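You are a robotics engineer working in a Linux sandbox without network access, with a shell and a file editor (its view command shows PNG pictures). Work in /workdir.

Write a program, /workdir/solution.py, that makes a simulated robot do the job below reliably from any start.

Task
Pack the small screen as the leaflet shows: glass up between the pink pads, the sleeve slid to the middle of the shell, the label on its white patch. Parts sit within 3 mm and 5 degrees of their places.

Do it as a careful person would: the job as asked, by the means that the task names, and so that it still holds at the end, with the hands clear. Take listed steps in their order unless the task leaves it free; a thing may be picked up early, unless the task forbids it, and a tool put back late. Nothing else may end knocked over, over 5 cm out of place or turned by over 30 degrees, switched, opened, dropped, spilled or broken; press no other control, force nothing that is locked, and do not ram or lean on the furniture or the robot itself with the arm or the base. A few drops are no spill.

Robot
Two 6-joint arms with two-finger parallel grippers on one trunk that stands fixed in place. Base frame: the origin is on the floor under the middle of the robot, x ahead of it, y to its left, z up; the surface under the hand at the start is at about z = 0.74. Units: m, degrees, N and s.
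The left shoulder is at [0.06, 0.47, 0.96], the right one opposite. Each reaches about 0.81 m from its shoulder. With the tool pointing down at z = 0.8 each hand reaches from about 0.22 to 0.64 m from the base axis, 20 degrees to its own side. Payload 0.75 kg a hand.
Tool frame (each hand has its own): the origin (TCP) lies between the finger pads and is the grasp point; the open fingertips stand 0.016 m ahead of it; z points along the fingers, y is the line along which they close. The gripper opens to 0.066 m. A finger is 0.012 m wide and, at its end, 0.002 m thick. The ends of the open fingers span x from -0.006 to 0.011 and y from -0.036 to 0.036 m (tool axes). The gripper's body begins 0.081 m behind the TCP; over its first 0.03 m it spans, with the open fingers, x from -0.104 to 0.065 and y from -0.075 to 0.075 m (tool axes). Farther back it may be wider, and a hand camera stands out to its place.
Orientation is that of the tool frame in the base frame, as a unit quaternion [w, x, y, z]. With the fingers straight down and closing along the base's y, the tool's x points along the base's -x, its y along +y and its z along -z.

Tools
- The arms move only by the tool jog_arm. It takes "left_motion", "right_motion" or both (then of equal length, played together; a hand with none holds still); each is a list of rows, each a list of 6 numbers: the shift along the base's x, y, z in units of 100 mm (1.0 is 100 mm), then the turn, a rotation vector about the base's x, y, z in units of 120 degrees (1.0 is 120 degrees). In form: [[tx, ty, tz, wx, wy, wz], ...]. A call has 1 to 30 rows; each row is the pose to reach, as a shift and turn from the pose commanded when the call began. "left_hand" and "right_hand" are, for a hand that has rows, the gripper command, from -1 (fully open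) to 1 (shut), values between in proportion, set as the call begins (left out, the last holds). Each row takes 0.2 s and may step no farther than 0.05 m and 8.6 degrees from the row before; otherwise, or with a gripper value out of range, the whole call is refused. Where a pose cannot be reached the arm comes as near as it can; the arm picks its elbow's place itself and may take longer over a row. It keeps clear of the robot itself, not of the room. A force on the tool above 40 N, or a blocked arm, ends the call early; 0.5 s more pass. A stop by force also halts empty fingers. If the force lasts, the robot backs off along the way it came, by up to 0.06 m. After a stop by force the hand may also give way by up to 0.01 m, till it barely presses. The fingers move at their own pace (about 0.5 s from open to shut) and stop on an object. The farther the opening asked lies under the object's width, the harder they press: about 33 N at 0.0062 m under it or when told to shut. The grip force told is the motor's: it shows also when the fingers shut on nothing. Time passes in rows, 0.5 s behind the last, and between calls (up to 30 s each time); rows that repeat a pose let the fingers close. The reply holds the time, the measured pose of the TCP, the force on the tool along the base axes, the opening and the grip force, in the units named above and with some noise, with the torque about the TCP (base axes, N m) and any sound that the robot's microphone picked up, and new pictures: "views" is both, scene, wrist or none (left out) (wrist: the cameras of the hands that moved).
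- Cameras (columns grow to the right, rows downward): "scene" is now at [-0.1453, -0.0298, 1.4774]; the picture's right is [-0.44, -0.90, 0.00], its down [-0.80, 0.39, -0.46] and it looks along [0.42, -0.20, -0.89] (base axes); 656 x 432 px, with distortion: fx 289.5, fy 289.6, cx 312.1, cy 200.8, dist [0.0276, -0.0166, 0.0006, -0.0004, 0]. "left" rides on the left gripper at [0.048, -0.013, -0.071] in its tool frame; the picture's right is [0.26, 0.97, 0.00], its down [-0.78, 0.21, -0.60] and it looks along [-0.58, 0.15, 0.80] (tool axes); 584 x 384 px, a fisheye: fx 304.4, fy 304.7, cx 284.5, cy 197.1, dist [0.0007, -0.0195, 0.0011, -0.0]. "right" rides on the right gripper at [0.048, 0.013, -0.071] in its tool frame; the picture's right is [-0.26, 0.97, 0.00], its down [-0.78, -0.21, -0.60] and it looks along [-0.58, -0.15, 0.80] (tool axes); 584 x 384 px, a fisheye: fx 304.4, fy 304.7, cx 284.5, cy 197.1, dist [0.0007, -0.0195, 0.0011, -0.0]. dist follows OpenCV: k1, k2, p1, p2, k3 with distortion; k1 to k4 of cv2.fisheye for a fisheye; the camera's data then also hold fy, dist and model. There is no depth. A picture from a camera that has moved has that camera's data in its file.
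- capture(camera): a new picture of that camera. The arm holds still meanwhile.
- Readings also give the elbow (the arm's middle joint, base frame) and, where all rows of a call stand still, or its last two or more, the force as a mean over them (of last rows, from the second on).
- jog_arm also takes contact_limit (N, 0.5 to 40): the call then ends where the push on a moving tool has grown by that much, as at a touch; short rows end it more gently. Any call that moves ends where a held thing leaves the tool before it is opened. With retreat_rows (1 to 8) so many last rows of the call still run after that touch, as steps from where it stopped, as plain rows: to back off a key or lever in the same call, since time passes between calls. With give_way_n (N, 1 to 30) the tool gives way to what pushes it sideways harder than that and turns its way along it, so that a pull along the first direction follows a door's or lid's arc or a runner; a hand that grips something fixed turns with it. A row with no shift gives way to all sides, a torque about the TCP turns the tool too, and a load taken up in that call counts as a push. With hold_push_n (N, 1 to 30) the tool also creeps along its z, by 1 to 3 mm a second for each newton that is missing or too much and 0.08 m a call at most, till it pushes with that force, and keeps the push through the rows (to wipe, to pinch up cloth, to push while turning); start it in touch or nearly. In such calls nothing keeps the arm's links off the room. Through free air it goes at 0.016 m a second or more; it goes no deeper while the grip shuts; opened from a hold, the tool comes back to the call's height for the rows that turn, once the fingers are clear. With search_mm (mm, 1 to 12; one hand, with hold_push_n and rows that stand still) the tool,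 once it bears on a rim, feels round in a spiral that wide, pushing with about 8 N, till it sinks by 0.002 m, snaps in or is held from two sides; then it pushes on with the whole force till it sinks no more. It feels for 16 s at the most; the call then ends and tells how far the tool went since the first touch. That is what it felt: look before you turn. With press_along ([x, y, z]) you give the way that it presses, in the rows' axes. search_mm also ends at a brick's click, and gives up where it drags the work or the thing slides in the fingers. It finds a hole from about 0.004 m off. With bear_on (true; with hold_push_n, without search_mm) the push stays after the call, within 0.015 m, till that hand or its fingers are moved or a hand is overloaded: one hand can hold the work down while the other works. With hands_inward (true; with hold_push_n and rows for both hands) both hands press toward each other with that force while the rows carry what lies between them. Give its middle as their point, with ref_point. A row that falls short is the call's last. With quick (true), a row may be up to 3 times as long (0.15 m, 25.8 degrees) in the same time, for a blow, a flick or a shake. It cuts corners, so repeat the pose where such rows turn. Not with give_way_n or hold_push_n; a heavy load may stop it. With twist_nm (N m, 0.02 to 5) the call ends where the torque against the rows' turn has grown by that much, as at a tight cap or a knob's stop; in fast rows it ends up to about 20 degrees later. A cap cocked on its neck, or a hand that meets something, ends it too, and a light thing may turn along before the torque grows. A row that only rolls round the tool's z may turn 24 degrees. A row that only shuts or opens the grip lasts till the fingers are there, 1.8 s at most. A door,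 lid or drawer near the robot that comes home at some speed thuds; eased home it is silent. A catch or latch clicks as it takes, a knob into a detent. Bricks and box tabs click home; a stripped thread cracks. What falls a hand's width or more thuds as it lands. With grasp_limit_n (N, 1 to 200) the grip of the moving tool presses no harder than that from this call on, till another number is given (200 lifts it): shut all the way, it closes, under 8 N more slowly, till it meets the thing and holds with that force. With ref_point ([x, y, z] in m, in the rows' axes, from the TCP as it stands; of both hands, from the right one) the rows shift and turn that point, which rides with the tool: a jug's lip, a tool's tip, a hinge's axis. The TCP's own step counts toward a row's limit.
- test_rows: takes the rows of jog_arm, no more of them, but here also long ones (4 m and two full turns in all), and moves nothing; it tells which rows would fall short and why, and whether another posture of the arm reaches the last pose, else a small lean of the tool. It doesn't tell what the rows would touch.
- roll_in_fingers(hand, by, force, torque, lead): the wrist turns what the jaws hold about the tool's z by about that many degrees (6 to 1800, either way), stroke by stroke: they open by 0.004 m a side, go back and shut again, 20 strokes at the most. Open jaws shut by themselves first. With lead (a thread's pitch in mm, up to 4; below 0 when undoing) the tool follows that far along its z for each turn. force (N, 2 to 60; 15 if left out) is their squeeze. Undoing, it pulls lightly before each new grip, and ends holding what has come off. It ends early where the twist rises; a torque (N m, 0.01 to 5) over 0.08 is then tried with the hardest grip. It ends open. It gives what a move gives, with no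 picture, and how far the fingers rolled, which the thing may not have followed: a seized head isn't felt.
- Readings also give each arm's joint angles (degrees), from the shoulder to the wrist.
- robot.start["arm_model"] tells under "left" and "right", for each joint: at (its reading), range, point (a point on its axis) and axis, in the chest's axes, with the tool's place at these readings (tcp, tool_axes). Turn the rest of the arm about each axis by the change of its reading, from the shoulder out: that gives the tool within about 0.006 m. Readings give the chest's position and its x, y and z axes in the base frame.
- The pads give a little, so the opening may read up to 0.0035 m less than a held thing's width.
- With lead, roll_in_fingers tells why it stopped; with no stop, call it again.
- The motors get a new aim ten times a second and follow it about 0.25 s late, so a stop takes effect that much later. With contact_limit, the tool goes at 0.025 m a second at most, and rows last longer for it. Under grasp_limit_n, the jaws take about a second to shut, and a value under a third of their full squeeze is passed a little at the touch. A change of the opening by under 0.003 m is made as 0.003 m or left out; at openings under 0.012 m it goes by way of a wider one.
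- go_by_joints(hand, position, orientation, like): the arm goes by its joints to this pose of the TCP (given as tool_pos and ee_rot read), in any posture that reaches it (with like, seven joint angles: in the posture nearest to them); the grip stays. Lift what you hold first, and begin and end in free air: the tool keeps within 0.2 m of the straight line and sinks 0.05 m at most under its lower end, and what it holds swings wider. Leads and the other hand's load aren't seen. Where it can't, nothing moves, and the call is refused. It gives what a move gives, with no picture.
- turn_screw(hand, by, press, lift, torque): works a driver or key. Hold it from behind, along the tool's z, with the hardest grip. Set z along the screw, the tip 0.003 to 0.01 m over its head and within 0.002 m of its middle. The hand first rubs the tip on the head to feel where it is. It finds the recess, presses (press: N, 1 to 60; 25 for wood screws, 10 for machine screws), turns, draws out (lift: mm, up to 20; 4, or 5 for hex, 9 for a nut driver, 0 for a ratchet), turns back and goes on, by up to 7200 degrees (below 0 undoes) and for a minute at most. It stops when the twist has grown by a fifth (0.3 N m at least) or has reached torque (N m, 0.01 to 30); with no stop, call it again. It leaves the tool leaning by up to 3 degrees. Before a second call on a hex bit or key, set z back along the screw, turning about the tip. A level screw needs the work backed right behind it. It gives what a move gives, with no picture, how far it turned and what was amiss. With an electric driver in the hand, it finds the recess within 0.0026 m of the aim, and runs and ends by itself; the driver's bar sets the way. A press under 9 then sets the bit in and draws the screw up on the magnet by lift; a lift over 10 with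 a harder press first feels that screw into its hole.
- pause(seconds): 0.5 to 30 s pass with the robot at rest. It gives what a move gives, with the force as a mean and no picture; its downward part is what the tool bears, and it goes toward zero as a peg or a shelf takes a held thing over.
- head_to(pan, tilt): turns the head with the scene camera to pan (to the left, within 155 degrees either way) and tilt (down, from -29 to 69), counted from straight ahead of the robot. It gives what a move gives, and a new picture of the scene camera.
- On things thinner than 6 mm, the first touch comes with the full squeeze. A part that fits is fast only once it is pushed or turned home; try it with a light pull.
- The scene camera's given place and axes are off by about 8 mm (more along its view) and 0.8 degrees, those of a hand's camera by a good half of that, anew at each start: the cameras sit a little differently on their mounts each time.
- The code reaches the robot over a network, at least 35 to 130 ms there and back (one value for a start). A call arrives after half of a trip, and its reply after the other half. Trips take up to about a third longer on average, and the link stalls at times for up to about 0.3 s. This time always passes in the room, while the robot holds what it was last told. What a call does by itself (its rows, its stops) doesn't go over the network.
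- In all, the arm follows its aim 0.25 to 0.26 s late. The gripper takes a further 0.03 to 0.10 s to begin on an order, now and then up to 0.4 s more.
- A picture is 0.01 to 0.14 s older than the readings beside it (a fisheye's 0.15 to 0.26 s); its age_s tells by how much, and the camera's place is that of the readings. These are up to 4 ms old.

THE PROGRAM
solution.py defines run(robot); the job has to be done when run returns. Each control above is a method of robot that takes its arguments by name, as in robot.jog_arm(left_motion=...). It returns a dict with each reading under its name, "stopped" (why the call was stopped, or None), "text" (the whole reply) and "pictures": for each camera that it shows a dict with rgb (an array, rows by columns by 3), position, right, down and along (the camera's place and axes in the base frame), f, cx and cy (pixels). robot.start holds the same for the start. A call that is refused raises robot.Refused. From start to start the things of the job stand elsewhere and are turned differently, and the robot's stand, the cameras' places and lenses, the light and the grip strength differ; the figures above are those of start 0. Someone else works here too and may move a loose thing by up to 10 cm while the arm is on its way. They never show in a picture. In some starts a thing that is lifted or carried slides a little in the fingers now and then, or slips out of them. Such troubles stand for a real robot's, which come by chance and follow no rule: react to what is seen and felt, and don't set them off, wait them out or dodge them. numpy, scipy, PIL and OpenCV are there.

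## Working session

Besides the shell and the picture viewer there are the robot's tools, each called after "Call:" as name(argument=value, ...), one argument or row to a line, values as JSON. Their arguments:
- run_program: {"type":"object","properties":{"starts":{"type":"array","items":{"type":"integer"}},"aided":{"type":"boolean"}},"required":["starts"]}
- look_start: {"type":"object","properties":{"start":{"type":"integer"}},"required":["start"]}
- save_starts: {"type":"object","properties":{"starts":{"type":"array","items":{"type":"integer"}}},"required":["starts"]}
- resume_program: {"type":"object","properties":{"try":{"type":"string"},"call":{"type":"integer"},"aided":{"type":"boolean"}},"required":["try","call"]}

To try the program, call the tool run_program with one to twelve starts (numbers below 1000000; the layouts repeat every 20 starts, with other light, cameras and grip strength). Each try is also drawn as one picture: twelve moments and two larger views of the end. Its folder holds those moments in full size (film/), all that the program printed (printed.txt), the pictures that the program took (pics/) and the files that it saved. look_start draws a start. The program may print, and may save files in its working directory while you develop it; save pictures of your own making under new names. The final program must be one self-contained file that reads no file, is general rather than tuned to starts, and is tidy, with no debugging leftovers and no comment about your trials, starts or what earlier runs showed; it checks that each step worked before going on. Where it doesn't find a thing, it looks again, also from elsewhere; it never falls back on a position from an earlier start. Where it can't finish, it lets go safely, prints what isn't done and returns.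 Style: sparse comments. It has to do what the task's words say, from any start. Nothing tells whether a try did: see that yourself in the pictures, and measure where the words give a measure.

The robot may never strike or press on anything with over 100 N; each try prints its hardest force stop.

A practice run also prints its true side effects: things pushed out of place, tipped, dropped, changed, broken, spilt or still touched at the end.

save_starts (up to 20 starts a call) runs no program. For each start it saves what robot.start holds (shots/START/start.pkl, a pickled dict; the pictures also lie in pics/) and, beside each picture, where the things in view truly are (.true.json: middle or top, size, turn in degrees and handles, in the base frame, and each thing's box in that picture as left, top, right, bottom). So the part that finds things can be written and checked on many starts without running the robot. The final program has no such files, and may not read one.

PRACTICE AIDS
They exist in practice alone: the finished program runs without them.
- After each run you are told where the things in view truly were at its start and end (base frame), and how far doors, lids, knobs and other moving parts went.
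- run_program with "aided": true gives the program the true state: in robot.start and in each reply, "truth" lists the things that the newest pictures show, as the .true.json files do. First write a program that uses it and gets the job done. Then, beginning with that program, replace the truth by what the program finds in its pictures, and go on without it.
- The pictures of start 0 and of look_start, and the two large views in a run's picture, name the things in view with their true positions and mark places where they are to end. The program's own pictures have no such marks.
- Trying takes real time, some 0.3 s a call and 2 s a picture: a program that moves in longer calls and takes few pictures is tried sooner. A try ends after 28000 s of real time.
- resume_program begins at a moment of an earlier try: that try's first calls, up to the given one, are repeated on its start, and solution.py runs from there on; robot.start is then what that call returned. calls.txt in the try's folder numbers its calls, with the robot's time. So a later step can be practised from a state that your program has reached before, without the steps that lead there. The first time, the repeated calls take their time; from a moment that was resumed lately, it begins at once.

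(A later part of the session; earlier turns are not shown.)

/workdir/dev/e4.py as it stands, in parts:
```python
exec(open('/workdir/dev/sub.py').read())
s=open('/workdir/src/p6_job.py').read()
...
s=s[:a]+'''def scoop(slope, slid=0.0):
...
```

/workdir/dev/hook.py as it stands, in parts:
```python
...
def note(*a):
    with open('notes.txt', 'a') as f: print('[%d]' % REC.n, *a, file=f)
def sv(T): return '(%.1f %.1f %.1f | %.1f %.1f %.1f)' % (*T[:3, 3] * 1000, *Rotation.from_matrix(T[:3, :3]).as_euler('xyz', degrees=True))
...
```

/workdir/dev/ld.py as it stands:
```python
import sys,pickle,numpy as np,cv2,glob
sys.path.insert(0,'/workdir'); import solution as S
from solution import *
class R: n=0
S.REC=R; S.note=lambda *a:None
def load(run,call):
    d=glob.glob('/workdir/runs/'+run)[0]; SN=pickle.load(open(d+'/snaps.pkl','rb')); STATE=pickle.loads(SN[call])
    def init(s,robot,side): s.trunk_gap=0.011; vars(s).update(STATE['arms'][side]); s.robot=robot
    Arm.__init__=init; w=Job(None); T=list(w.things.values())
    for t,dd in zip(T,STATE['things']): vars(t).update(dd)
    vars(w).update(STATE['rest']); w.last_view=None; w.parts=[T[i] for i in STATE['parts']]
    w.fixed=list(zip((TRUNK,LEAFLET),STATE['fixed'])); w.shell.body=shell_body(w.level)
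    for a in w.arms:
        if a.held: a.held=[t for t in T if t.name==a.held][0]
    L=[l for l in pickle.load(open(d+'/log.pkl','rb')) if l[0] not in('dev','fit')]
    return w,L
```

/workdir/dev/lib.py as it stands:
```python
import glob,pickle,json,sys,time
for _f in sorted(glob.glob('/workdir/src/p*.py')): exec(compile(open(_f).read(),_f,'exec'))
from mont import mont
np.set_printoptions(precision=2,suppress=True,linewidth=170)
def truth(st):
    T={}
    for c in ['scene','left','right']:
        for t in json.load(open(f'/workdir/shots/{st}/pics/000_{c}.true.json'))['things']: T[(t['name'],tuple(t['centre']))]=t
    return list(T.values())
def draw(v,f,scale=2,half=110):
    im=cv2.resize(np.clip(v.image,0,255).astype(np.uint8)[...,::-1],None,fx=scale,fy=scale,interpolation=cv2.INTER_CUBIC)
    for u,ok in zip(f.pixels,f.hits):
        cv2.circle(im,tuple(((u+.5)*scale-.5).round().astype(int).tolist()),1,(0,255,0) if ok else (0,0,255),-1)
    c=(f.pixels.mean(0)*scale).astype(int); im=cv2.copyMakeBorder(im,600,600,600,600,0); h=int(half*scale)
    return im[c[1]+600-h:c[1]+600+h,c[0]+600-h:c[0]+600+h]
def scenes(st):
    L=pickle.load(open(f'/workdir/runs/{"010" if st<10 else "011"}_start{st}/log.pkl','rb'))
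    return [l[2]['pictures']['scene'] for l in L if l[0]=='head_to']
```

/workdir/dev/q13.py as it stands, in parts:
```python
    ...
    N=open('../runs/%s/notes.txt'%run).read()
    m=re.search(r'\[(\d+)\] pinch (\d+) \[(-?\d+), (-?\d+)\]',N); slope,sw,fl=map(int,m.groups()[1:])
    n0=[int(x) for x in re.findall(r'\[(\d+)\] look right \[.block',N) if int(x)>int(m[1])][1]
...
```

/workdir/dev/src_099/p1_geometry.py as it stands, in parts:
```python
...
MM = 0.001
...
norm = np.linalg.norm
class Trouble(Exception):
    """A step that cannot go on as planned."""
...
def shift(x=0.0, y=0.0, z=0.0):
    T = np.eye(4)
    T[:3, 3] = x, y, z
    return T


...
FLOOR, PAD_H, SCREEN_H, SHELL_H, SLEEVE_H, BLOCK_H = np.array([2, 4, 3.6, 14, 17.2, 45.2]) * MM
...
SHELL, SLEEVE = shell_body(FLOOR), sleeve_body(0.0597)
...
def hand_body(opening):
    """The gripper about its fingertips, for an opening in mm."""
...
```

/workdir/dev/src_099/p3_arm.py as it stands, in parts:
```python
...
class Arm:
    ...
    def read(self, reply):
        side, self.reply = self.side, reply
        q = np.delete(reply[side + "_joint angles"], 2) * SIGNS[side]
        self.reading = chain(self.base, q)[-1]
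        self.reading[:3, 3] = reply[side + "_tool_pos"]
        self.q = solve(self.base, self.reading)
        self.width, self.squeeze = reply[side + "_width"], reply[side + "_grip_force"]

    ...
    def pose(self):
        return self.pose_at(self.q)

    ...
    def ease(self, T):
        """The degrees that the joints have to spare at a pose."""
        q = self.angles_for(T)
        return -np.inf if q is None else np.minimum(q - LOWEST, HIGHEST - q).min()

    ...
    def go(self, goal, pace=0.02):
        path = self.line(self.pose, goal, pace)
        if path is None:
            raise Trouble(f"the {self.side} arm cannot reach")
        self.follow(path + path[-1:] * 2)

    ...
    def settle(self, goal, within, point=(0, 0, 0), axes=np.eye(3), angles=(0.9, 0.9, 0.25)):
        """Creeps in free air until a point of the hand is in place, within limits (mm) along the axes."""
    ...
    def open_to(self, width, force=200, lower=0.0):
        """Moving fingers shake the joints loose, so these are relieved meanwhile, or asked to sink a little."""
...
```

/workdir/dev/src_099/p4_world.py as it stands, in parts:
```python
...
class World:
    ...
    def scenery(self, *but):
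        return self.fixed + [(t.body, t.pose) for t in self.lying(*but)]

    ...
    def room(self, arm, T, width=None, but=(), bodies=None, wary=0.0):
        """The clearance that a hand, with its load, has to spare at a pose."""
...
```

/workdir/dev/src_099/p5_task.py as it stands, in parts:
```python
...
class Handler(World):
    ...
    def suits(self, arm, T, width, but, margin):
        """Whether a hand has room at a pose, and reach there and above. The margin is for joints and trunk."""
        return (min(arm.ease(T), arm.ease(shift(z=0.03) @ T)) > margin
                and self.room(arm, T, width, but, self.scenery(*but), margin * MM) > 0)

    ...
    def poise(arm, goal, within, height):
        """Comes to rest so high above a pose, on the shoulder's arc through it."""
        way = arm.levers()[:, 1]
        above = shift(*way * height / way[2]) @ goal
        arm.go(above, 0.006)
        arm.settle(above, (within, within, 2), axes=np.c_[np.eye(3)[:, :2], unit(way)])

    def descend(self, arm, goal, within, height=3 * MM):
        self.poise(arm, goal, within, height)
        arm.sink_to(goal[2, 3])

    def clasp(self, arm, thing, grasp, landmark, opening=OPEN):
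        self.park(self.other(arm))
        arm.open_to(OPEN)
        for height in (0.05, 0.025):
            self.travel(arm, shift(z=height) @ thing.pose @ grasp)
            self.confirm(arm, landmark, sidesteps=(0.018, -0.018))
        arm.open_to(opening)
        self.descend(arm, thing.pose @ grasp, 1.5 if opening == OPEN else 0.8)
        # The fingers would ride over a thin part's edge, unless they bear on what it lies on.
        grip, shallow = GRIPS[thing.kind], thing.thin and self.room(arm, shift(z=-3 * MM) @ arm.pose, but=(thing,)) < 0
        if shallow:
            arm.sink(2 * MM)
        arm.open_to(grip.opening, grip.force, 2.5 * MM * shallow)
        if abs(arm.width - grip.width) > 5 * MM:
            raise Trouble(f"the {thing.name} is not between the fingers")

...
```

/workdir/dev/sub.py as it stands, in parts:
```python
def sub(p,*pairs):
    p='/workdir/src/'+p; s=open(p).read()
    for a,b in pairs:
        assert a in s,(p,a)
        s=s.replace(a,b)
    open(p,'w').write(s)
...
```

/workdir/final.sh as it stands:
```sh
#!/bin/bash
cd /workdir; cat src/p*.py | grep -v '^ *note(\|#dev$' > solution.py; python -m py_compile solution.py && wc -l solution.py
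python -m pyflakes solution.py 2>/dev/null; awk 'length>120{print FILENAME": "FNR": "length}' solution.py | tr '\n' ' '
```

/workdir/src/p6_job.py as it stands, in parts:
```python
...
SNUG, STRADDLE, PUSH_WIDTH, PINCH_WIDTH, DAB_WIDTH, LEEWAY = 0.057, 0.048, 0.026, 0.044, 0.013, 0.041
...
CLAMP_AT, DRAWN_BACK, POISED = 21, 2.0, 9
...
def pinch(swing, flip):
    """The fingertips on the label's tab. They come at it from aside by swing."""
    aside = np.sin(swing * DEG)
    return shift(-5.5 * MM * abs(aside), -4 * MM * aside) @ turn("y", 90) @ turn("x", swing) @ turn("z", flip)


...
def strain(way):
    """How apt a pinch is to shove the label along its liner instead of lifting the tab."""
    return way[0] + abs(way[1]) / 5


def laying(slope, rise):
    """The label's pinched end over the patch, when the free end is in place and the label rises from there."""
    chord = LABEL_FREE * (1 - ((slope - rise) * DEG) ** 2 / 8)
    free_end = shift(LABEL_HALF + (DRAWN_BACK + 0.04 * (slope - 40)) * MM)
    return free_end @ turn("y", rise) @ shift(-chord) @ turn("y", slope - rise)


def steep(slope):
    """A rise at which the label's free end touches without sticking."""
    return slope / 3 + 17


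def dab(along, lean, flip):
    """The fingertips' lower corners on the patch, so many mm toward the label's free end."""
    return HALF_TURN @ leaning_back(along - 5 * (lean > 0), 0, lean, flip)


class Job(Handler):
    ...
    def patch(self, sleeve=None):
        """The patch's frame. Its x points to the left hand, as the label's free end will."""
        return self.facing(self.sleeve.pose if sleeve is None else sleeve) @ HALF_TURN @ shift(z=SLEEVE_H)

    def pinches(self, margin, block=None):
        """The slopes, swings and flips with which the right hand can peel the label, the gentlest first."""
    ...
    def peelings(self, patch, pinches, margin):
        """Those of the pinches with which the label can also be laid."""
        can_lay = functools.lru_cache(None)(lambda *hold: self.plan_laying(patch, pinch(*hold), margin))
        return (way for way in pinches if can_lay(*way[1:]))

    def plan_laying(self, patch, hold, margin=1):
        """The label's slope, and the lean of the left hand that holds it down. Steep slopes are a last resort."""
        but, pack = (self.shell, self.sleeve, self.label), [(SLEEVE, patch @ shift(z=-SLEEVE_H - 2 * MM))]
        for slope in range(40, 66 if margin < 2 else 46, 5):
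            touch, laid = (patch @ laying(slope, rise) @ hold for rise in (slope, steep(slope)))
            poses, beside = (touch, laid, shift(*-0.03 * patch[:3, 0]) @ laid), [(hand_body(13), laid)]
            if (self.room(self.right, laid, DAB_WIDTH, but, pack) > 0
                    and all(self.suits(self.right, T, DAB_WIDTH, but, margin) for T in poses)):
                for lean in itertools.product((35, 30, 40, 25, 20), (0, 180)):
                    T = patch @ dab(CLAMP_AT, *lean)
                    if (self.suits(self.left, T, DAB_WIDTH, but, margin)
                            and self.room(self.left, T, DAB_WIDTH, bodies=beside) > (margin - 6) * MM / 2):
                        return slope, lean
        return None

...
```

```bash
cd /workdir/dev; grep "TROUBLE\|pinch\|lay \|label q\|room\|drag\|line \|offset" ../runs/101_start167/notes.txt | cut -c1-170; for r in 085 088 090 092 094 096 100; do f=$(ls -d ../runs/${r}_* 2>/dev/null | head -1); [ -n "$f" ] && echo $r $(grep -h "^CLAMP_AT\|free_end = " $f/solution.py); done
```

```text
[53] room 39.0 39.0 40.83398011885225 (-44.0 0.0 21.4 | 180.0 20.0 180.0)
[63] TROUBLE the shell is not where it was
[179] TROUBLE the left arm was stopped: stopped in row 5 (left hand): the held thing left the tool; the commanded pose is now the measured one
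[301] line (-113.0 101.5 0.3 | 0.0 0.0 -36.9) 56.18879269168151 -42.02088609202189
[343] line (-116.0 -1.6 0.0 | -0.0 0.0 0.2) 11.214920334602702 1.3354652900889552
[343] offset (-116.0 -1.6 0.0 | -0.0 0.0 0.2)
[389] offset (-0.8 0.5 0.9 | -0.0 0.0 -0.5)
[402] pinch 35 [-20, 90] 1.734723475976807e-15
[441] label q 0.82 n 156 (0.5 1.8 -0.0 | -0.2 0.4 -1.2)
[441] lay 55 (35, 180)
[555] offset (-0.8 0.5 1.0 | -0.0 -0.0 -0.7)
085 CLAMP_AT, DRAWN_BACK = 15, 5.0 free_end = shift(LABEL_HALF + (DRAWN_BACK + 0.08 R22 a1.py base.py c1.py c2.py c3.py cal.py d1.py d2.py d3.py dr.py dry.py dry.txt e.py e1.py e2.py e3.py e4.py f1.py f2.py fake.py final_067.py final_073.py fingers.pkl g1.py g2.py g3.py g4.py g5.py g6.py g7.py h1.py h27.py hook.py j2.py j3.py jl.py k1.py k2.py k3.py l1.py l2.py l3.py l4.py l5.py l6.py l7.py l8.py ld.py leads.pkl leads2.pkl lg.py lg2.py lg3.py lib.py m1.py mk22.py mont.py n.sh o1.pkl o1.py o2.pkl o2.py ov.py p5_old.txt plot.py q1.py q10.py q11.py q12.py q13.py q14.py q15.py q16.py q17.py q18.py q19.py q2.py q20.py q21.py q22.py q23.py q24.py q25.py q26.py q3.py q30.py q4.py q5.py q6.py q7.py q8.py q9.py r1.py r2.py r3.py r4.py r5.py r5.txt r6.py r7.py r8.py replay.py res.py s1.py sg.py show.py src_041 src_046 src_066 src_073 src_077 src_085 src_089 src_099 sub.py surveys.pkl t1.py t2.py t9.py vis0.py vis1.py w1.py w2.py x1.py x2.py x3.py x4.py x5.py x6.py xr.py y1.py y10.py y11.py y12.py y13.py y14.py y15.py y16.py y2.py y20.py y21.py y3.py y30.py y31.py y4.py y5.py y6.py y7.py y8.py y9.py z1.py z2.py z3.py (slope - 40)) R22 a1.py base.py c1.py c2.py c3.py cal.py d1.py d2.py d3.py dr.py dry.py dry.txt e.py e1.py e2.py e3.py e4.py f1.py f2.py fake.py final_067.py final_073.py fingers.pkl g1.py g2.py g3.py g4.py g5.py g6.py g7.py h1.py h27.py hook.py j2.py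 j3.py jl.py k1.py k2.py k3.py l1.py l2.py l3.py l4.py l5.py l6.py l7.py l8.py ld.py leads.pkl leads2.pkl lg.py lg2.py lg3.py lib.py m1.py mk22.py mont.py n.sh o1.pkl o1.py o2.pkl o2.py ov.py p5_old.txt plot.py q1.py q10.py q11.py q12.py q13.py q14.py q15.py q16.py q17.py q18.py q19.py q2.py q20.py q21.py q22.py q23.py q24.py q25.py q26.py q3.py q30.py q4.py q5.py q6.py q7.py q8.py q9.py r1.py r2.py r3.py r4.py r5.py r5.txt r6.py r7.py r8.py replay.py res.py s1.py sg.py show.py src_041 src_046 src_066 src_073 src_077 src_085 src_089 src_099 sub.py surveys.pkl t1.py t2.py t9.py vis0.py vis1.py w1.py w2.py x1.py x2.py x3.py x4.py x5.py x6.py xr.py y1.py y10.py y11.py y12.py y13.py y14.py y15.py y16.py y2.py y20.py y21.py y3.py y30.py y31.py y4.py y5.py y6.py y7.py y8.py y9.py z1.py z2.py z3.py MM)
088 CLAMP_AT, DRAWN_BACK = 15, 5.0 free_end = shift(LABEL_HALF + (DRAWN_BACK + 0.17 R22 a1.py base.py c1.py c2.py c3.py cal.py d1.py d2.py d3.py dr.py dry.py dry.txt e.py e1.py e2.py e3.py e4.py f1.py f2.py fake.py final_067.py final_073.py fingers.pkl g1.py g2.py g3.py g4.py g5.py g6.py g7.py h1.py h27.py hook.py j2.py j3.py jl.py k1.py k2.py k3.py l1.py l2.py l3.py l4.py l5.py l6.py l7.py l8.py ld.py leads.pkl leads2.pkl lg.py lg2.py lg3.py lib.py m1.py mk22.py mont.py n.sh o1.pkl o1.py o2.pkl o2.py ov.py p5_old.txt plot.py q1.py q10.py q11.py q12.py q13.py q14.py q15.py q16.py q17.py q18.py q19.py q2.py q20.py q21.py q22.py q23.py q24.py q25.py q26.py q3.py q30.py q4.py q5.py q6.py q7.py q8.py q9.py r1.py r2.py r3.py r4.py r5.py r5.txt r6.py r7.py r8.py replay.py res.py s1.py sg.py show.py src_041 src_046 src_066 src_073 src_077 src_085 src_089 src_099 sub.py surveys.pkl t1.py t2.py t9.py vis0.py vis1.py w1.py w2.py x1.py x2.py x3.py x4.py x5.py x6.py xr.py y1.py y10.py y11.py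 y12.py y13.py y14.py y15.py y16.py y2.py y20.py y21.py y3.py y30.py y31.py y4.py y5.py y6.py y7.py y8.py y9.py z1.py z2.py z3.py (slope - 40)) R22 a1.py base.py c1.py c2.py c3.py cal.py d1.py d2.py d3.py dr.py dry.py dry.txt e.py e1.py e2.py e3.py e4.py f1.py f2.py fake.py final_067.py final_073.py fingers.pkl g1.py g2.py g3.py g4.py g5.py g6.py g7.py h1.py h27.py hook.py j2.py j3.py jl.py k1.py k2.py k3.py l1.py l2.py l3.py l4.py l5.py l6.py l7.py l8.py ld.py leads.pkl leads2.pkl lg.py lg2.py lg3.py lib.py m1.py mk22.py mont.py n.sh o1.pkl o1.py o2.pkl o2.py ov.py p5_old.txt plot.py q1.py q10.py q11.py q12.py q13.py q14.py q15.py q16.py q17.py q18.py q19.py q2.py q20.py q21.py q22.py q23.py q24.py q25.py q26.py q3.py q30.py q4.py q5.py q6.py q7.py q8.py q9.py r1.py r2.py r3.py r4.py r5.py r5.txt r6.py r7.py r8.py replay.py res.py s1.py sg.py show.py src_041 src_046 src_066 src_073 src_077 src_085 src_089 src_099 sub.py surveys.pkl t1.py t2.py t9.py vis0.py vis1.py w1.py w2.py x1.py x2.py x3.py x4.py x5.py x6.py xr.py y1.py y10.py y11.py y12.py y13.py y14.py y15.py y16.py y2.py y20.py y21.py y3.py y30.py y31.py y4.py y5.py y6.py y7.py y8.py y9.py z1.py z2.py z3.py MM)
090 CLAMP_AT, DRAWN_BACK, POISED = 15, 5.0, 8 free_end = shift(LABEL_HALF + (DRAWN_BACK + 0.17 R22 a1.py base.py c1.py c2.py c3.py cal.py d1.py d2.py d3.py dr.py dry.py dry.txt e.py e1.py e2.py e3.py e4.py f1.py f2.py fake.py final_067.py final_073.py fingers.pkl g1.py g2.py g3.py g4.py g5.py g6.py g7.py h1.py h27.py hook.py j2.py j3.py jl.py k1.py k2.py k3.py l1.py l2.py l3.py l4.py l5.py l6.py l7.py l8.py ld.py leads.pkl leads2.pkl lg.py lg2.py lg3.py lib.py m1.py mk22.py mont.py n.sh o1.pkl o1.py o2.pkl o2.py ov.py p5_old.txt plot.py q1.py q10.py q11.py q12.py q13.py q14.py q15.py q16.py q17.py q18.py q19.py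 q2.py q20.py q21.py q22.py q23.py q24.py q25.py q26.py q3.py q30.py q4.py q5.py q6.py q7.py q8.py q9.py r1.py r2.py r3.py r4.py r5.py r5.txt r6.py r7.py r8.py replay.py res.py s1.py sg.py show.py src_041 src_046 src_066 src_073 src_077 src_085 src_089 src_099 sub.py surveys.pkl t1.py t2.py t9.py vis0.py vis1.py w1.py w2.py x1.py x2.py x3.py x4.py x5.py x6.py xr.py y1.py y10.py y11.py y12.py y13.py y14.py y15.py y16.py y2.py y20.py y21.py y3.py y30.py y31.py y4.py y5.py y6.py y7.py y8.py y9.py z1.py z2.py z3.py (slope - 40)) R22 a1.py base.py c1.py c2.py c3.py cal.py d1.py d2.py d3.py dr.py dry.py dry.txt e.py e1.py e2.py e3.py e4.py f1.py f2.py fake.py final_067.py final_073.py fingers.pkl g1.py g2.py g3.py g4.py g5.py g6.py g7.py h1.py h27.py hook.py j2.py j3.py jl.py k1.py k2.py k3.py l1.py l2.py l3.py l4.py l5.py l6.py l7.py l8.py ld.py leads.pkl leads2.pkl lg.py lg2.py lg3.py lib.py m1.py mk22.py mont.py n.sh o1.pkl o1.py o2.pkl o2.py ov.py p5_old.txt plot.py q1.py q10.py q11.py q12.py q13.py q14.py q15.py q16.py q17.py q18.py q19.py q2.py q20.py q21.py q22.py q23.py q24.py q25.py q26.py q3.py q30.py q4.py q5.py q6.py q7.py q8.py q9.py r1.py r2.py r3.py r4.py r5.py r5.txt r6.py r7.py r8.py replay.py res.py s1.py sg.py show.py src_041 src_046 src_066 src_073 src_077 src_085 src_089 src_099 sub.py surveys.pkl t1.py t2.py t9.py vis0.py vis1.py w1.py w2.py x1.py x2.py x3.py x4.py x5.py x6.py xr.py y1.py y10.py y11.py y12.py y13.py y14.py y15.py y16.py y2.py y20.py y21.py y3.py y30.py y31.py y4.py y5.py y6.py y7.py y8.py y9.py z1.py z2.py z3.py MM)
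092 CLAMP_AT, DRAWN_BACK, POISED = 15, 5.0, 8 free_end = shift(LABEL_HALF + (DRAWN_BACK + 0.17 R22 a1.py base.py c1.py c2.py c3.py cal.py d1.py d2.py d3.py dr.py dry.py dry.txt e.py e1.py e2.py e3.py e4.py f1.py f2.py fake.py final_067.py final_073.py fingers.pkl g1.py g2.py g3.py g4.py g5.py g6.py g7.py h1.py h27.py hook.py j2.py j3.py jl.py k1.py k2.py k3.py l1.py l2.py l3.py l4.py l5.py l6.py l7.py l8.py ld.py leads.pkl leads2.pkl lg.py lg2.py lg3.py lib.py m1.py mk22.py mont.py n.sh o1.pkl o1.py o2.pkl o2.py ov.py p5_old.txt plot.py q1.py q10.py q11.py q12.py q13.py q14.py q15.py q16.py q17.py q18.py q19.py q2.py q20.py q21.py q22.py q23.py q24.py q25.py q26.py q3.py q30.py q4.py q5.py q6.py q7.py q8.py q9.py r1.py r2.py r3.py r4.py r5.py r5.txt r6.py r7.py r8.py replay.py res.py s1.py sg.py show.py src_041 src_046 src_066 src_073 src_077 src_085 src_089 src_099 sub.py surveys.pkl t1.py t2.py t9.py vis0.py vis1.py w1.py w2.py x1.py x2.py x3.py x4.py x5.py x6.py xr.py y1.py y10.py y11.py y12.py y13.py y14.py y15.py y16.py y2.py y20.py y21.py y3.py y30.py y31.py y4.py y5.py y6.py y7.py y8.py y9.py z1.py z2.py z3.py (slope - 40)) R22 a1.py base.py c1.py c2.py c3.py cal.py d1.py d2.py d3.py dr.py dry.py dry.txt e.py e1.py e2.py e3.py e4.py f1.py f2.py fake.py final_067.py final_073.py fingers.pkl g1.py g2.py g3.py g4.py g5.py g6.py g7.py h1.py h27.py hook.py j2.py j3.py jl.py k1.py k2.py k3.py l1.py l2.py l3.py l4.py l5.py l6.py l7.py l8.py ld.py leads.pkl leads2.pkl lg.py lg2.py lg3.py lib.py m1.py mk22.py mont.py n.sh o1.pkl o1.py o2.pkl o2.py ov.py p5_old.txt plot.py q1.py q10.py q11.py q12.py q13.py q14.py q15.py q16.py q17.py q18.py q19.py q2.py q20.py q21.py q22.py q23.py q24.py q25.py q26.py q3.py q30.py q4.py q5.py q6.py q7.py q8.py q9.py r1.py r2.py r3.py r4.py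 r5.py r5.txt r6.py r7.py r8.py replay.py res.py s1.py sg.py show.py src_041 src_046 src_066 src_073 src_077 src_085 src_089 src_099 sub.py surveys.pkl t1.py t2.py t9.py vis0.py vis1.py w1.py w2.py x1.py x2.py x3.py x4.py x5.py x6.py xr.py y1.py y10.py y11.py y12.py y13.py y14.py y15.py y16.py y2.py y20.py y21.py y3.py y30.py y31.py y4.py y5.py y6.py y7.py y8.py y9.py z1.py z2.py z3.py MM)
094 CLAMP_AT, DRAWN_BACK, POISED = 15, 5.0, 8 free_end = shift(LABEL_HALF + (DRAWN_BACK + 0.17 R22 a1.py base.py c1.py c2.py c3.py cal.py d1.py d2.py d3.py dr.py dry.py dry.txt e.py e1.py e2.py e3.py e4.py f1.py f2.py fake.py final_067.py final_073.py fingers.pkl g1.py g2.py g3.py g4.py g5.py g6.py g7.py h1.py h27.py hook.py j2.py j3.py jl.py k1.py k2.py k3.py l1.py l2.py l3.py l4.py l5.py l6.py l7.py l8.py ld.py leads.pkl leads2.pkl lg.py lg2.py lg3.py lib.py m1.py mk22.py mont.py n.sh o1.pkl o1.py o2.pkl o2.py ov.py p5_old.txt plot.py q1.py q10.py q11.py q12.py q13.py q14.py q15.py q16.py q17.py q18.py q19.py q2.py q20.py q21.py q22.py q23.py q24.py q25.py q26.py q3.py q30.py q4.py q5.py q6.py q7.py q8.py q9.py r1.py r2.py r3.py r4.py r5.py r5.txt r6.py r7.py r8.py replay.py res.py s1.py sg.py show.py src_041 src_046 src_066 src_073 src_077 src_085 src_089 src_099 sub.py surveys.pkl t1.py t2.py t9.py vis0.py vis1.py w1.py w2.py x1.py x2.py x3.py x4.py x5.py x6.py xr.py y1.py y10.py y11.py y12.py y13.py y14.py y15.py y16.py y2.py y20.py y21.py y3.py y30.py y31.py y4.py y5.py y6.py y7.py y8.py y9.py z1.py z2.py z3.py (slope - 40)) R22 a1.py base.py c1.py c2.py c3.py cal.py d1.py d2.py d3.py dr.py dry.py dry.txt e.py e1.py e2.py e3.py e4.py f1.py f2.py fake.py final_067.py final_073.py fingers.pkl g1.py g2.py g3.py g4.py g5.py g6.py g7.py h1.py h27.py hook.py j2.py j3.py jl.py k1.py k2.py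 k3.py l1.py l2.py l3.py l4.py l5.py l6.py l7.py l8.py ld.py leads.pkl leads2.pkl lg.py lg2.py lg3.py lib.py m1.py mk22.py mont.py n.sh o1.pkl o1.py o2.pkl o2.py ov.py p5_old.txt plot.py q1.py q10.py q11.py q12.py q13.py q14.py q15.py q16.py q17.py q18.py q19.py q2.py q20.py q21.py q22.py q23.py q24.py q25.py q26.py q3.py q30.py q4.py q5.py q6.py q7.py q8.py q9.py r1.py r2.py r3.py r4.py r5.py r5.txt r6.py r7.py r8.py replay.py res.py s1.py sg.py show.py src_041 src_046 src_066 src_073 src_077 src_085 src_089 src_099 sub.py surveys.pkl t1.py t2.py t9.py vis0.py vis1.py w1.py w2.py x1.py x2.py x3.py x4.py x5.py x6.py xr.py y1.py y10.py y11.py y12.py y13.py y14.py y15.py y16.py y2.py y20.py y21.py y3.py y30.py y31.py y4.py y5.py y6.py y7.py y8.py y9.py z1.py z2.py z3.py MM)
096 CLAMP_AT, DRAWN_BACK, POISED = 21, 2.0, 9 free_end = shift(LABEL_HALF + (DRAWN_BACK + 0.12 R22 a1.py base.py c1.py c2.py c3.py cal.py d1.py d2.py d3.py dr.py dry.py dry.txt e.py e1.py e2.py e3.py e4.py f1.py f2.py fake.py final_067.py final_073.py fingers.pkl g1.py g2.py g3.py g4.py g5.py g6.py g7.py h1.py h27.py hook.py j2.py j3.py jl.py k1.py k2.py k3.py l1.py l2.py l3.py l4.py l5.py l6.py l7.py l8.py ld.py leads.pkl leads2.pkl lg.py lg2.py lg3.py lib.py m1.py mk22.py mont.py n.sh o1.pkl o1.py o2.pkl o2.py ov.py p5_old.txt plot.py q1.py q10.py q11.py q12.py q13.py q14.py q15.py q16.py q17.py q18.py q19.py q2.py q20.py q21.py q22.py q23.py q24.py q25.py q26.py q3.py q30.py q4.py q5.py q6.py q7.py q8.py q9.py r1.py r2.py r3.py r4.py r5.py r5.txt r6.py r7.py r8.py replay.py res.py s1.py sg.py show.py src_041 src_046 src_066 src_073 src_077 src_085 src_089 src_099 sub.py surveys.pkl t1.py t2.py t9.py vis0.py vis1.py w1.py w2.py x1.py x2.py x3.py x4.py x5.py x6.py xr.py y1.py y10.py y11.py y12.py y13.py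 y14.py y15.py y16.py y2.py y20.py y21.py y3.py y30.py y31.py y4.py y5.py y6.py y7.py y8.py y9.py z1.py z2.py z3.py (slope - 40)) R22 a1.py base.py c1.py c2.py c3.py cal.py d1.py d2.py d3.py dr.py dry.py dry.txt e.py e1.py e2.py e3.py e4.py f1.py f2.py fake.py final_067.py final_073.py fingers.pkl g1.py g2.py g3.py g4.py g5.py g6.py g7.py h1.py h27.py hook.py j2.py j3.py jl.py k1.py k2.py k3.py l1.py l2.py l3.py l4.py l5.py l6.py l7.py l8.py ld.py leads.pkl leads2.pkl lg.py lg2.py lg3.py lib.py m1.py mk22.py mont.py n.sh o1.pkl o1.py o2.pkl o2.py ov.py p5_old.txt plot.py q1.py q10.py q11.py q12.py q13.py q14.py q15.py q16.py q17.py q18.py q19.py q2.py q20.py q21.py q22.py q23.py q24.py q25.py q26.py q3.py q30.py q4.py q5.py q6.py q7.py q8.py q9.py r1.py r2.py r3.py r4.py r5.py r5.txt r6.py r7.py r8.py replay.py res.py s1.py sg.py show.py src_041 src_046 src_066 src_073 src_077 src_085 src_089 src_099 sub.py surveys.pkl t1.py t2.py t9.py vis0.py vis1.py w1.py w2.py x1.py x2.py x3.py x4.py x5.py x6.py xr.py y1.py y10.py y11.py y12.py y13.py y14.py y15.py y16.py y2.py y20.py y21.py y3.py y30.py y31.py y4.py y5.py y6.py y7.py y8.py y9.py z1.py z2.py z3.py MM)
100 CLAMP_AT, DRAWN_BACK, POISED = 21, 2.0, 9 free_end = shift(LABEL_HALF + (DRAWN_BACK + 0.04 R22 a1.py base.py c1.py c2.py c3.py cal.py d1.py d2.py d3.py dr.py dry.py dry.txt e.py e1.py e2.py e3.py e4.py f1.py f2.py fake.py final_067.py final_073.py fingers.pkl g1.py g2.py g3.py g4.py g5.py g6.py g7.py h1.py h27.py hook.py j2.py j3.py jl.py k1.py k2.py k3.py l1.py l2.py l3.py l4.py l5.py l6.py l7.py l8.py ld.py leads.pkl leads2.pkl lg.py lg2.py lg3.py lib.py m1.py mk22.py mont.py n.sh o1.pkl o1.py o2.pkl o2.py ov.py p5_old.txt plot.py q1.py q10.py q11.py q12.py q13.py q14.py q15.py q16.py q17.py q18.py q19.py q2.py q20.py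 q21.py q22.py q23.py q24.py q25.py q26.py q3.py q30.py q4.py q5.py q6.py q7.py q8.py q9.py r1.py r2.py r3.py r4.py r5.py r5.txt r6.py r7.py r8.py replay.py res.py s1.py sg.py show.py src_041 src_046 src_066 src_073 src_077 src_085 src_089 src_099 sub.py surveys.pkl t1.py t2.py t9.py vis0.py vis1.py w1.py w2.py x1.py x2.py x3.py x4.py x5.py x6.py xr.py y1.py y10.py y11.py y12.py y13.py y14.py y15.py y16.py y2.py y20.py y21.py y3.py y30.py y31.py y4.py y5.py y6.py y7.py y8.py y9.py z1.py z2.py z3.py (slope - 40)) R22 a1.py base.py c1.py c2.py c3.py cal.py d1.py d2.py d3.py dr.py dry.py dry.txt e.py e1.py e2.py e3.py e4.py f1.py f2.py fake.py final_067.py final_073.py fingers.pkl g1.py g2.py g3.py g4.py g5.py g6.py g7.py h1.py h27.py hook.py j2.py j3.py jl.py k1.py k2.py k3.py l1.py l2.py l3.py l4.py l5.py l6.py l7.py l8.py ld.py leads.pkl leads2.pkl lg.py lg2.py lg3.py lib.py m1.py mk22.py mont.py n.sh o1.pkl o1.py o2.pkl o2.py ov.py p5_old.txt plot.py q1.py q10.py q11.py q12.py q13.py q14.py q15.py q16.py q17.py q18.py q19.py q2.py q20.py q21.py q22.py q23.py q24.py q25.py q26.py q3.py q30.py q4.py q5.py q6.py q7.py q8.py q9.py r1.py r2.py r3.py r4.py r5.py r5.txt r6.py r7.py r8.py replay.py res.py s1.py sg.py show.py src_041 src_046 src_066 src_073 src_077 src_085 src_089 src_099 sub.py surveys.pkl t1.py t2.py t9.py vis0.py vis1.py w1.py w2.py x1.py x2.py x3.py x4.py x5.py x6.py xr.py y1.py y10.py y11.py y12.py y13.py y14.py y15.py y16.py y2.py y20.py y21.py y3.py y30.py y31.py y4.py y5.py y6.py y7.py y8.py y9.py z1.py z2.py z3.py MM)
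```

```bash
cd /workdir/dev; cat > q31.py <<'E'
from ld import *
import sys
for run,c in (('101_start167',400),('096_start134',None)):
    d=glob.glob('/workdir/runs/'+run)[0]; SN=pickle.load(open(d+'/snaps.pkl','rb'))
    import re
    N=open(d+'/notes.txt').read(); c=int(re.findall(r'\[(\d+)\] pinch',N)[-1]); c=max(k for k in SN if k<=c)
    w,L=load(run,c); P=w.patch(); print(run,c,S.sv(P),S.sv(w.block.pose))
    for m in (5,3,2,0):
        ways=w.pinches(m)
        print(m,[(way,w.plan_laying(P,pinch(*way[1:]),m)) for way in ways])
    T=P@laying(40,steep(40))
    for h in ((0,90),(-20,90),(20,90),(-35,90)):
        H=pinch(*h)
        print(h,[(s,round(w.right.ease(P@laying(s,steep(s))@H),1),round(w.room(w.right,P@laying(s,steep(s))@H,DAB_WIDTH,(w.shell,w.sleeve,w.label),w.scenery(w.shell,w.sleeve,w.label))*1000,1)) for s in (40,45,50,55)])
    print('left',[(l,round(w.left.ease(P@dab(CLAMP_AT,*l)),1),round(w.room(w.left,P@dab(CLAMP_AT,*l),DAB_WIDTH,(w.shell,w.sleeve,w.label),w.scenery(w.shell,w.sleeve,w.label))*1000,1)) for l in itertools.product((35,30,40,25,20),(0,180))])
E
python q31.py
```

```text
101_start167 401 (342.0 -47.4 757.1 | -0.0 0.0 109.1) (491.0 -209.3 740.0 | -0.0 -0.0 38.6)
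5 [((35, -20, 90), (45, (30, 180))), ((35, -20, -90), (40, (30, 0))), ((35, 35, 90), None), ((35, 35, -90), None), ((35, -35, 90), None), ((35, -35, -90), None), ((40, -20, 90), (45, (30, 180))), ((40, -20, -90), (40, (30, 0))), ((40, 35, 90), None), ((40, 35, -90), None), ((40, -35, 90), None), ((40, -35, -90), None)]
3 [((35, -20, 90), (45, (30, 180))), ((35, -20, -90), (40, (30, 0))), ((35, 35, 90), None), ((35, 35, -90), None), ((35, -35, 90), None), ((35, -35, -90), None), ((40, -20, 90), (45, (30, 180))), ((40, -20, -90), (40, (30, 0))), ((40, 35, 90), None), ((40, 35, -90), None), ((40, -35, 90), None), ((40, -35, -90), None)]
2 [((35, -20, 90), (45, (30, 180))), ((35, -20, -90), (40, (30, 0))), ((35, 35, 90), None), ((35, 35, -90), None), ((35, -35, 90), None), ((35, -35, -90), None), ((40, -20, 90), (45, (30, 180))), ((40, -20, -90), (40, (30, 0))), ((40, 35, 90), None), ((40, 35, -90), None), ((40, -35, 90), None), ((40, -35, -90), None)]
0 [((35, -20, 90), (45, (35, 0))), ((35, -20, -90), (40, (35, 0))), ((35, 35, 90), None), ((35, 35, -90), None), ((35, -35, 90), None), ((35, -35, -90), None), ((40, -20, 90), (45, (35, 0))), ((40, -20, -90), (40, (35, 0))), ((40, 35, 90), None), ((40, 35, -90), None), ((40, -35, 90), None), ((40, -35, -90), None)]
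(0, 90) [(40, np.float64(26.0), np.float64(28.5)), (45, np.float64(27.6), np.float64(31.3)), (50, np.float64(28.7), np.float64(32.7)), (55, np.float64(29.5), np.float64(34.0))]
(-20, 90) [(40, np.float64(15.3), np.float64(-1.9)), (45, np.float64(16.5), np.float64(3.9)), (50, np.float64(17.3), np.float64(9.8)), (55, np.float64(17.7), np.float64(15.7))]
(20, 90) [(40, np.float64(17.9), np.float64(22.0)), (45, np.float64(19.2), np.float64(31.3)), (50, np.float64(13.2), np.float64(32.7)), (55, np.float64(8.1), np.float64(34.0))]
(-35, 90) [(40, np.float64(3.6), np.float64(-18.9)), (45, np.float64(4.3), np.float64(-15.2)), (50, np.float64(4.7), np.float64(-11.5)), (55, np.float64(4.8), np.float64(-7.6))]
left [((35, 0), np.float64(0.4), np.float64(17.5)), ((35, 180), np.float64(-0.7), np.float64(17.5)), ((30, 0), np.float64(7.7), np.float64(17.6)), ((30, 180), np.float64(6.3), np.float64(17.6)), ((40, 0), np.float64(-4.2), np.float64(17.4)), ((40, 180), np.float64(-4.3), np.float64(17.4)), ((25, 0), np.float64(15.7), np.float64(17.7)), ((25, 180), np.float64(11.6), np.float64(17.7)), ((20, 0), np.float64(22.3), np.float64(17.8)), ((20, 180), np.float64(7.3), np.float64(17.8))]
096_start134 406 (433.1 -79.9 757.2 | 0.0 0.0 107.5) (520.3 -249.6 740.1 | -0.0 0.0 8.1)
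5 [((35, 20, 90), (45, (35, 0))), ((35, 20, -90), None), ((35, 35, 90), None), ((35, 35, -90), None), ((40, 20, 90), (45, (35, 0))), ((40, 20, -90), None), ((40, 35, 90), None), ((40, 35, -90), None)]
3 [((35, 20, 90), (45, (35, 0))), ((35, 20, -90), None), ((35, 35, 90), None), ((35, 35, -90), None), ((40, 20, 90), (45, (35, 0))), ((40, 20, -90), None), ((40, 35, 90), None), ((40, 35, -90), None)]
2 [((35, 20, 90), (45, (35, 0))), ((35, 20, -90), None), ((35, 35, 90), None), ((35, 35, -90), None), ((40, 20, 90), (45, (35, 0))), ((40, 20, -90), None), ((40, 35, 90), None), ((40, 35, -90), None)]
0 [((35, 20, 90), (45, (35, 0))), ((35, 20, -90), (50, (35, 180))), ((35, 35, 90), None), ((35, 35, -90), None), ((40, 20, 90), (45, (35, 0))), ((40, 20, -90), (50, (35, 180))), ((40, 35, 90), None), ((40, 35, -90), None)]
(0, 90) [(40, np.float64(18.8), np.float64(-3.3)), (45, np.float64(20.3), np.float64(1.0)), (50, np.float64(21.4), np.float64(5.2)), (55, np.float64(22.3), np.float64(9.0))]
(-20, 90) [(40, np.float64(4.7), np.float64(-42.9)), (45, np.float64(5.8), np.float64(-38.8)), (50, np.float64(6.5), np.float64(-35.0)), (55, np.float64(6.9), np.float64(-32.3))]
(20, 90) [(40, np.float64(26.3), np.float64(6.3)), (45, np.float64(21.3), np.float64(8.8)), (50, np.float64(16.8), np.float64(14.4)), (55, np.float64(13.1), np.float64(22.8))]
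(-35, 90) [(40, -inf, np.float64(-68.9)), (45, -inf, np.float64(-69.2)), (50, -inf, np.float64(-66.5)), (55, -inf, np.float64(-63.9))]
left [((35, 0), np.float64(13.9), np.float64(17.5)), ((35, 180), np.float64(14.5), np.float64(17.5)), ((30, 0), np.float64(11.8), np.float64(17.6)), ((30, 180), np.float64(12.7), np.float64(17.6)), ((40, 0), np.float64(9.6), np.float64(17.4)), ((40, 180), np.float64(8.4), np.float64(16.5)), ((25, 0), np.float64(8.9), np.float64(17.7)), ((25, 180), np.float64(10.2), np.float64(17.7)), ((20, 0), np.float64(4.7), np.float64(17.8)), ((20, 180), np.float64(6.6), np.float64(17.8))]
```

```bash
cd /workdir/dev; cat > q32.py <<'E'
import pickle,glob,numpy as np,sys
for d in sorted(glob.glob('../runs/096_*')+glob.glob('../runs/10*_*')):
    try: L=[l for l in pickle.load(open(d+'/log.pkl','rb')) if l[0] not in('dev','fit')]
    except Exception as e: continue
    out=[]
    for i,(n,k,o) in enumerate(L):
        for s in('left','right'):
            if n=='jog_arm' and s+'_motion' in k and np.linalg.norm(o[s+'_ft_force'])>14: out.append('%d%s:%.0f'%(i,s[0],np.linalg.norm(o[s+'_ft_force'])))
    if out: print(d.split('/')[-1],*out)
E
python q32.py; cd ../src; grep -n "peelings" *.py
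```

```text
100_start140 61r:18
100_start146 60r:14
101_start160 60r:15
101_start163 291r:17 292r:23 293r:28 294r:31 295r:38 296r:40
101_start166 64r:21
p6_job.py:117:                and any(self.peelings(self.patch(lane), pinches, margin)))
p6_job.py:524:    def peelings(self, patch, pinches, margin):
p6_job.py:560:        ways = (way for margin in (3, 0) for way in self.peelings(self.patch(), self.pinches(margin), margin))
p6_job.py:567:            self.drag_pack(lambda patch: any(self.peelings(patch, pinches, 5)))
```

```bash
cd /workdir/src; python - <<'E'
exec(open('/workdir/dev/sub.py').read())
sub('p6_job.py',
('''        """Those of the pinches with which the label can also be laid."""
''','''        """Those of the pinches with which the label can also be laid, each followed by the slope for that."""
'''),
('''        return (way for way in pinches if can_lay(*way[1:]))
''','''        return ((*way, can_lay(*way[1:])[0]) for way in pinches if can_lay(*way[1:]))
'''),
('''        ways = (way for margin in (3, 0) for way in self.peelings(self.patch(), self.pinches(margin), margin))
        for slope, *way in ways:
''','''        choices = (self.peelings(self.patch(), self.pinches(margin), margin) for margin in (3, 0))
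        for slope, *way, _ in (way for ways in choices for way in sorted(ways, key=lambda w: strain(w) + w[-1])):
'''),
('''                for lean in itertools.product((35, 30, 40, 25, 20), (0, 180)):
                    T = patch @ dab(CLAMP_AT, *lean)
''','''                for flip, lean in itertools.product((0, 180), (35, 30, 40, 25, 20)):
                    T = patch @ dab(CLAMP_AT, lean, flip)
'''),
('''                        return slope, lean
''','''                        return slope, (lean, flip)
'''))
sub('p5_task.py',
('''        arm.go(above, 0.006)
        arm.settle(above,''','''        arm.go(above, 0.006)
        note('poise', arm.side, (arm.pose - above)[:3, 3] * 1000)
        if arm.pose[2, 3] > above[2, 3] + 7 * MM:
            raise Trouble(f"the {arm.side} hand has come down on something")
        arm.settle(above,'''),
('''        arm.open_to(opening)
        self.descend(''','''        arm.open_to(opening)
        if thing.kind is SLEEVE:
            # It is nearly as wide as the open fingers.
            at_top = shift(z=SLEEVE_H - MM) @ thing.pose @ grasp
            arm.go(at_top, 0.005)
            arm.settle(at_top, (3, 1, 2), axes=at_top[:3, :3])
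        self.descend('''))
E
grep -n "SLEEVE_H\b.*=\|^TIP\|^OPEN\|SLEEVE_HALF.*=" p1_geometry.py; sed -n '/^def hand_body/,/^def finger_shade/p' p1_geometry.py
```

```text
135:FLOOR, PAD_H, SCREEN_H, SHELL_H, SLEEVE_H, BLOCK_H = np.array([2, 4, 3.6, 14, 17.2, 45.2]) * MM
136:SHELL_HALF, SLEEVE_HALF, LABEL_HALF, LABEL_FREE = np.array([56.8, 48, 25, 36]) * MM
178:TIP = shift(3.5 * MM, 0, 15.7 * MM)
179:OPEN = 0.066
def hand_body(opening):
    """The gripper about its fingertips, for an opening in mm."""
    tip = np.vstack([box(-2, 9, 0, 2, 16, 16)[::2], box(-24, 24, 0, 22, -42, -42)[::2]])
    pieces = [piece + [0, opening / 2, 0] for piece in (tip, box(-25, 30, 0, 26, -78, -36))]
    pieces += [piece * [1, -1, 1] for piece in pieces]
    pieces += [box(-23, 23, -76, 76, -102, -76), box(-36, 28, -32, 32, -225, -100),
               box(-110, -36, -25, 25, -132, -93), box(22, 65, -27, 27, -90, -62)]
    return Body([(piece - TIP[:3, 3] / MM, DARK) for piece in pieces], gap=14)


@functools.lru_cache(None)
def finger_shade(opening):
```

```bash
cd /workdir; cat build.sh; cat > dev/force.py <<'E'

_pl = Job.plan_laying
def _pl2(self, patch, hold, margin=1):
    if margin != -2: return _pl(self, patch, hold, margin)
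    V = [(40, 180), (50, 0), (55, 0), (50, 180)]
    k = int(abs(sum(REC.start['left_tool_pos']) + sum(REC.start['right_tool_pos'])) * 1e4) % 4
    but, pack = (self.shell, self.sleeve, self.label), [(SLEEVE, patch @ shift(z=-SLEEVE_H - 2 * MM))]
    for slope, flip in V[k:] + V[:k]:
        touch, laid = (patch @ laying(slope, rise) @ hold for rise in (slope, steep(slope)))
        poses, beside = (touch, laid, shift(*-0.03 * patch[:3, 0]) @ laid), [(hand_body(13), laid)]
        if (self.room(self.right, laid, DAB_WIDTH, but, pack) > 0 and all(self.suits(self.right, T, DAB_WIDTH, but, margin) for T in poses)):
            for lean in (35, 30, 40, 25, 20):
                T = patch @ dab(CLAMP_AT, lean, flip)
                if self.suits(self.left, T, DAB_WIDTH, but, margin) and self.room(self.left, T, DAB_WIDTH, bodies=beside) > (margin - 6) * MM / 2:
                    return slope, (lean, flip)
    return _pl(self, patch, hold, margin)
Job.plan_laying = _pl2
E
cat dev/hook.py dev/force.py > dev/hookf.py; ./final.sh; ./build.sh dev/hookf.py; cp -r src dev/src_101; cd dev; OMP_NUM_THREADS=1 timeout 200 python dry.py 0 3 2>&1 | tail -8 | cut -c1-200
```

```text
#!/bin/bash
# build.sh [extra dev files...]
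cd /workdir; cat src/p*.py "$@" > solution.py; python -m py_compile solution.py && wc -l solution.py
2025 solution.py
2169 solution.py
0 FAIL 3s m1 ['pushed'] sNone end(432 -275 -21)  re(410 121 17) sh(388 -142 -178) sl(432 -275 -21) bl(320 -388 20) "utline\n    pixels, depth = view.pixels(seen), norm(seen, axis=1)\n                 
1 FAIL 6s m1 [] sNone end(394 -143 5)  re(351 116 21) sh(250 -128 9) sl(394 -143 5) bl(464 -360 -2) "utline\n    pixels, depth = view.pixels(seen), norm(seen, axis=1)\n                    ^^^^^^^^^^^\
2 FAIL 3s m1 [] sNone end(430 -239 -26)  re(427 216 -22) sh(364 -63 -175) sl(430 -239 -26) bl(442 -423 11) "utline\n    pixels, depth = view.pixels(seen), norm(seen, axis=1)\n                    ^^^^^
```

```bash
cd /workdir/dev; head -30 dry.py | cut -c1-200
```

```text
from fake import *
import lib, traceback, multiprocessing as mp
MSG=[]; PIN=[]
lib.print=lambda *a:None; lib.note=lambda *a: PIN.append(a[1:] if a[0]=='pinch' else a[0]) if a[0] in('pinch','pushed','drag') else None; lib.sv=lambda T:''
def sv(T): return '(%.0f %.0f %.0f)' % (*T[:2, 3] * 1000, yaw_of(T))
def setq(s,q,why):
    s.q=np.array(q); T=chain(s.base,s.q)[-1]@TIP; hand=hand_body(round(s.width/MM))
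    g=TRUNK.distance(inv(T),np.vstack([hand.points,hand.corners])).min(); e=np.minimum(s.q-LOWEST,HIGHEST-s.q).min()
    w=s.world; o=w.other(s); fn=[f.name for f in traceback.extract_stack() if f.filename.endswith(('p6_job.py',))][-1:]
    for name,b in [('hand',(hand_body(round(o.width/MM)),o.pose)),('leaf',w.fixed[-1])]+[(t.name,(t.body,t.pose)) for t in w.lying() if not t.thin]:
        if norm((b[1]-s.pose)[:3,3])<0.4 and len(w.fixed)>1:
            hb=np.vstack([hand.points,hand.corners]); d=b[0].distance(b[1],carry(s.pose,hb)).min()
            if fn!=['make_room'] and d<(-0.003 if name not in('shell','sleeve') else -0.0045) and not (name=='shell' and fn==['push_home']): MSG.append('%s %s %s %.0f'%(s.side[0],fn,name,d*1000))
    if g<0.009 or e<-5: MSG.append('%s %s g%.0f e%.0f'%(s.side[0],[f.name for f in traceback.extract_stack() if f.filename.endswith(('p6_job.py',))][-1:],g*1000,e))
def follow(s,path,**k):
    for q in path[1::3]+path[-1:]: setq(s,q,'')
Arm.follow=follow
Arm.settle=lambda s,goal,*a,**k: setq(s,s.angles_for(goal),'')
Arm.play=lambda s,c,**k: None; Arm.relaxed=lambda s:0; Arm.sink=lambda s,d: None; Arm.picture=lambda s:None
def sink_to(s,h): T=s.pose; T[2,3]=h; setq(s,s.angles_for(T),'')
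Arm.sink_to=sink_to; Arm.press=lambda s,h,b: sink_to(s,h)
Arm.shove=lambda s,way: setq(s,s.angles_for(shift(*way)@s.pose),'')
def open_to(s,w,force=200,lower=0): s.width=w if force>20 or force==20 else GRIPS[s.want.kind].width; s.squeeze=5
Arm.open_to=open_to
class V:
    def flatten(s,*a): return 1
    def share(s,*a): return 1,12
class F:
    def __init__(s,view,body,guess,*a): s.T,s.good,s.quality,s.count=guess,True,1,99
lib.Fit=F; lib.slide_search=lambda v,b,T,*a:T
```

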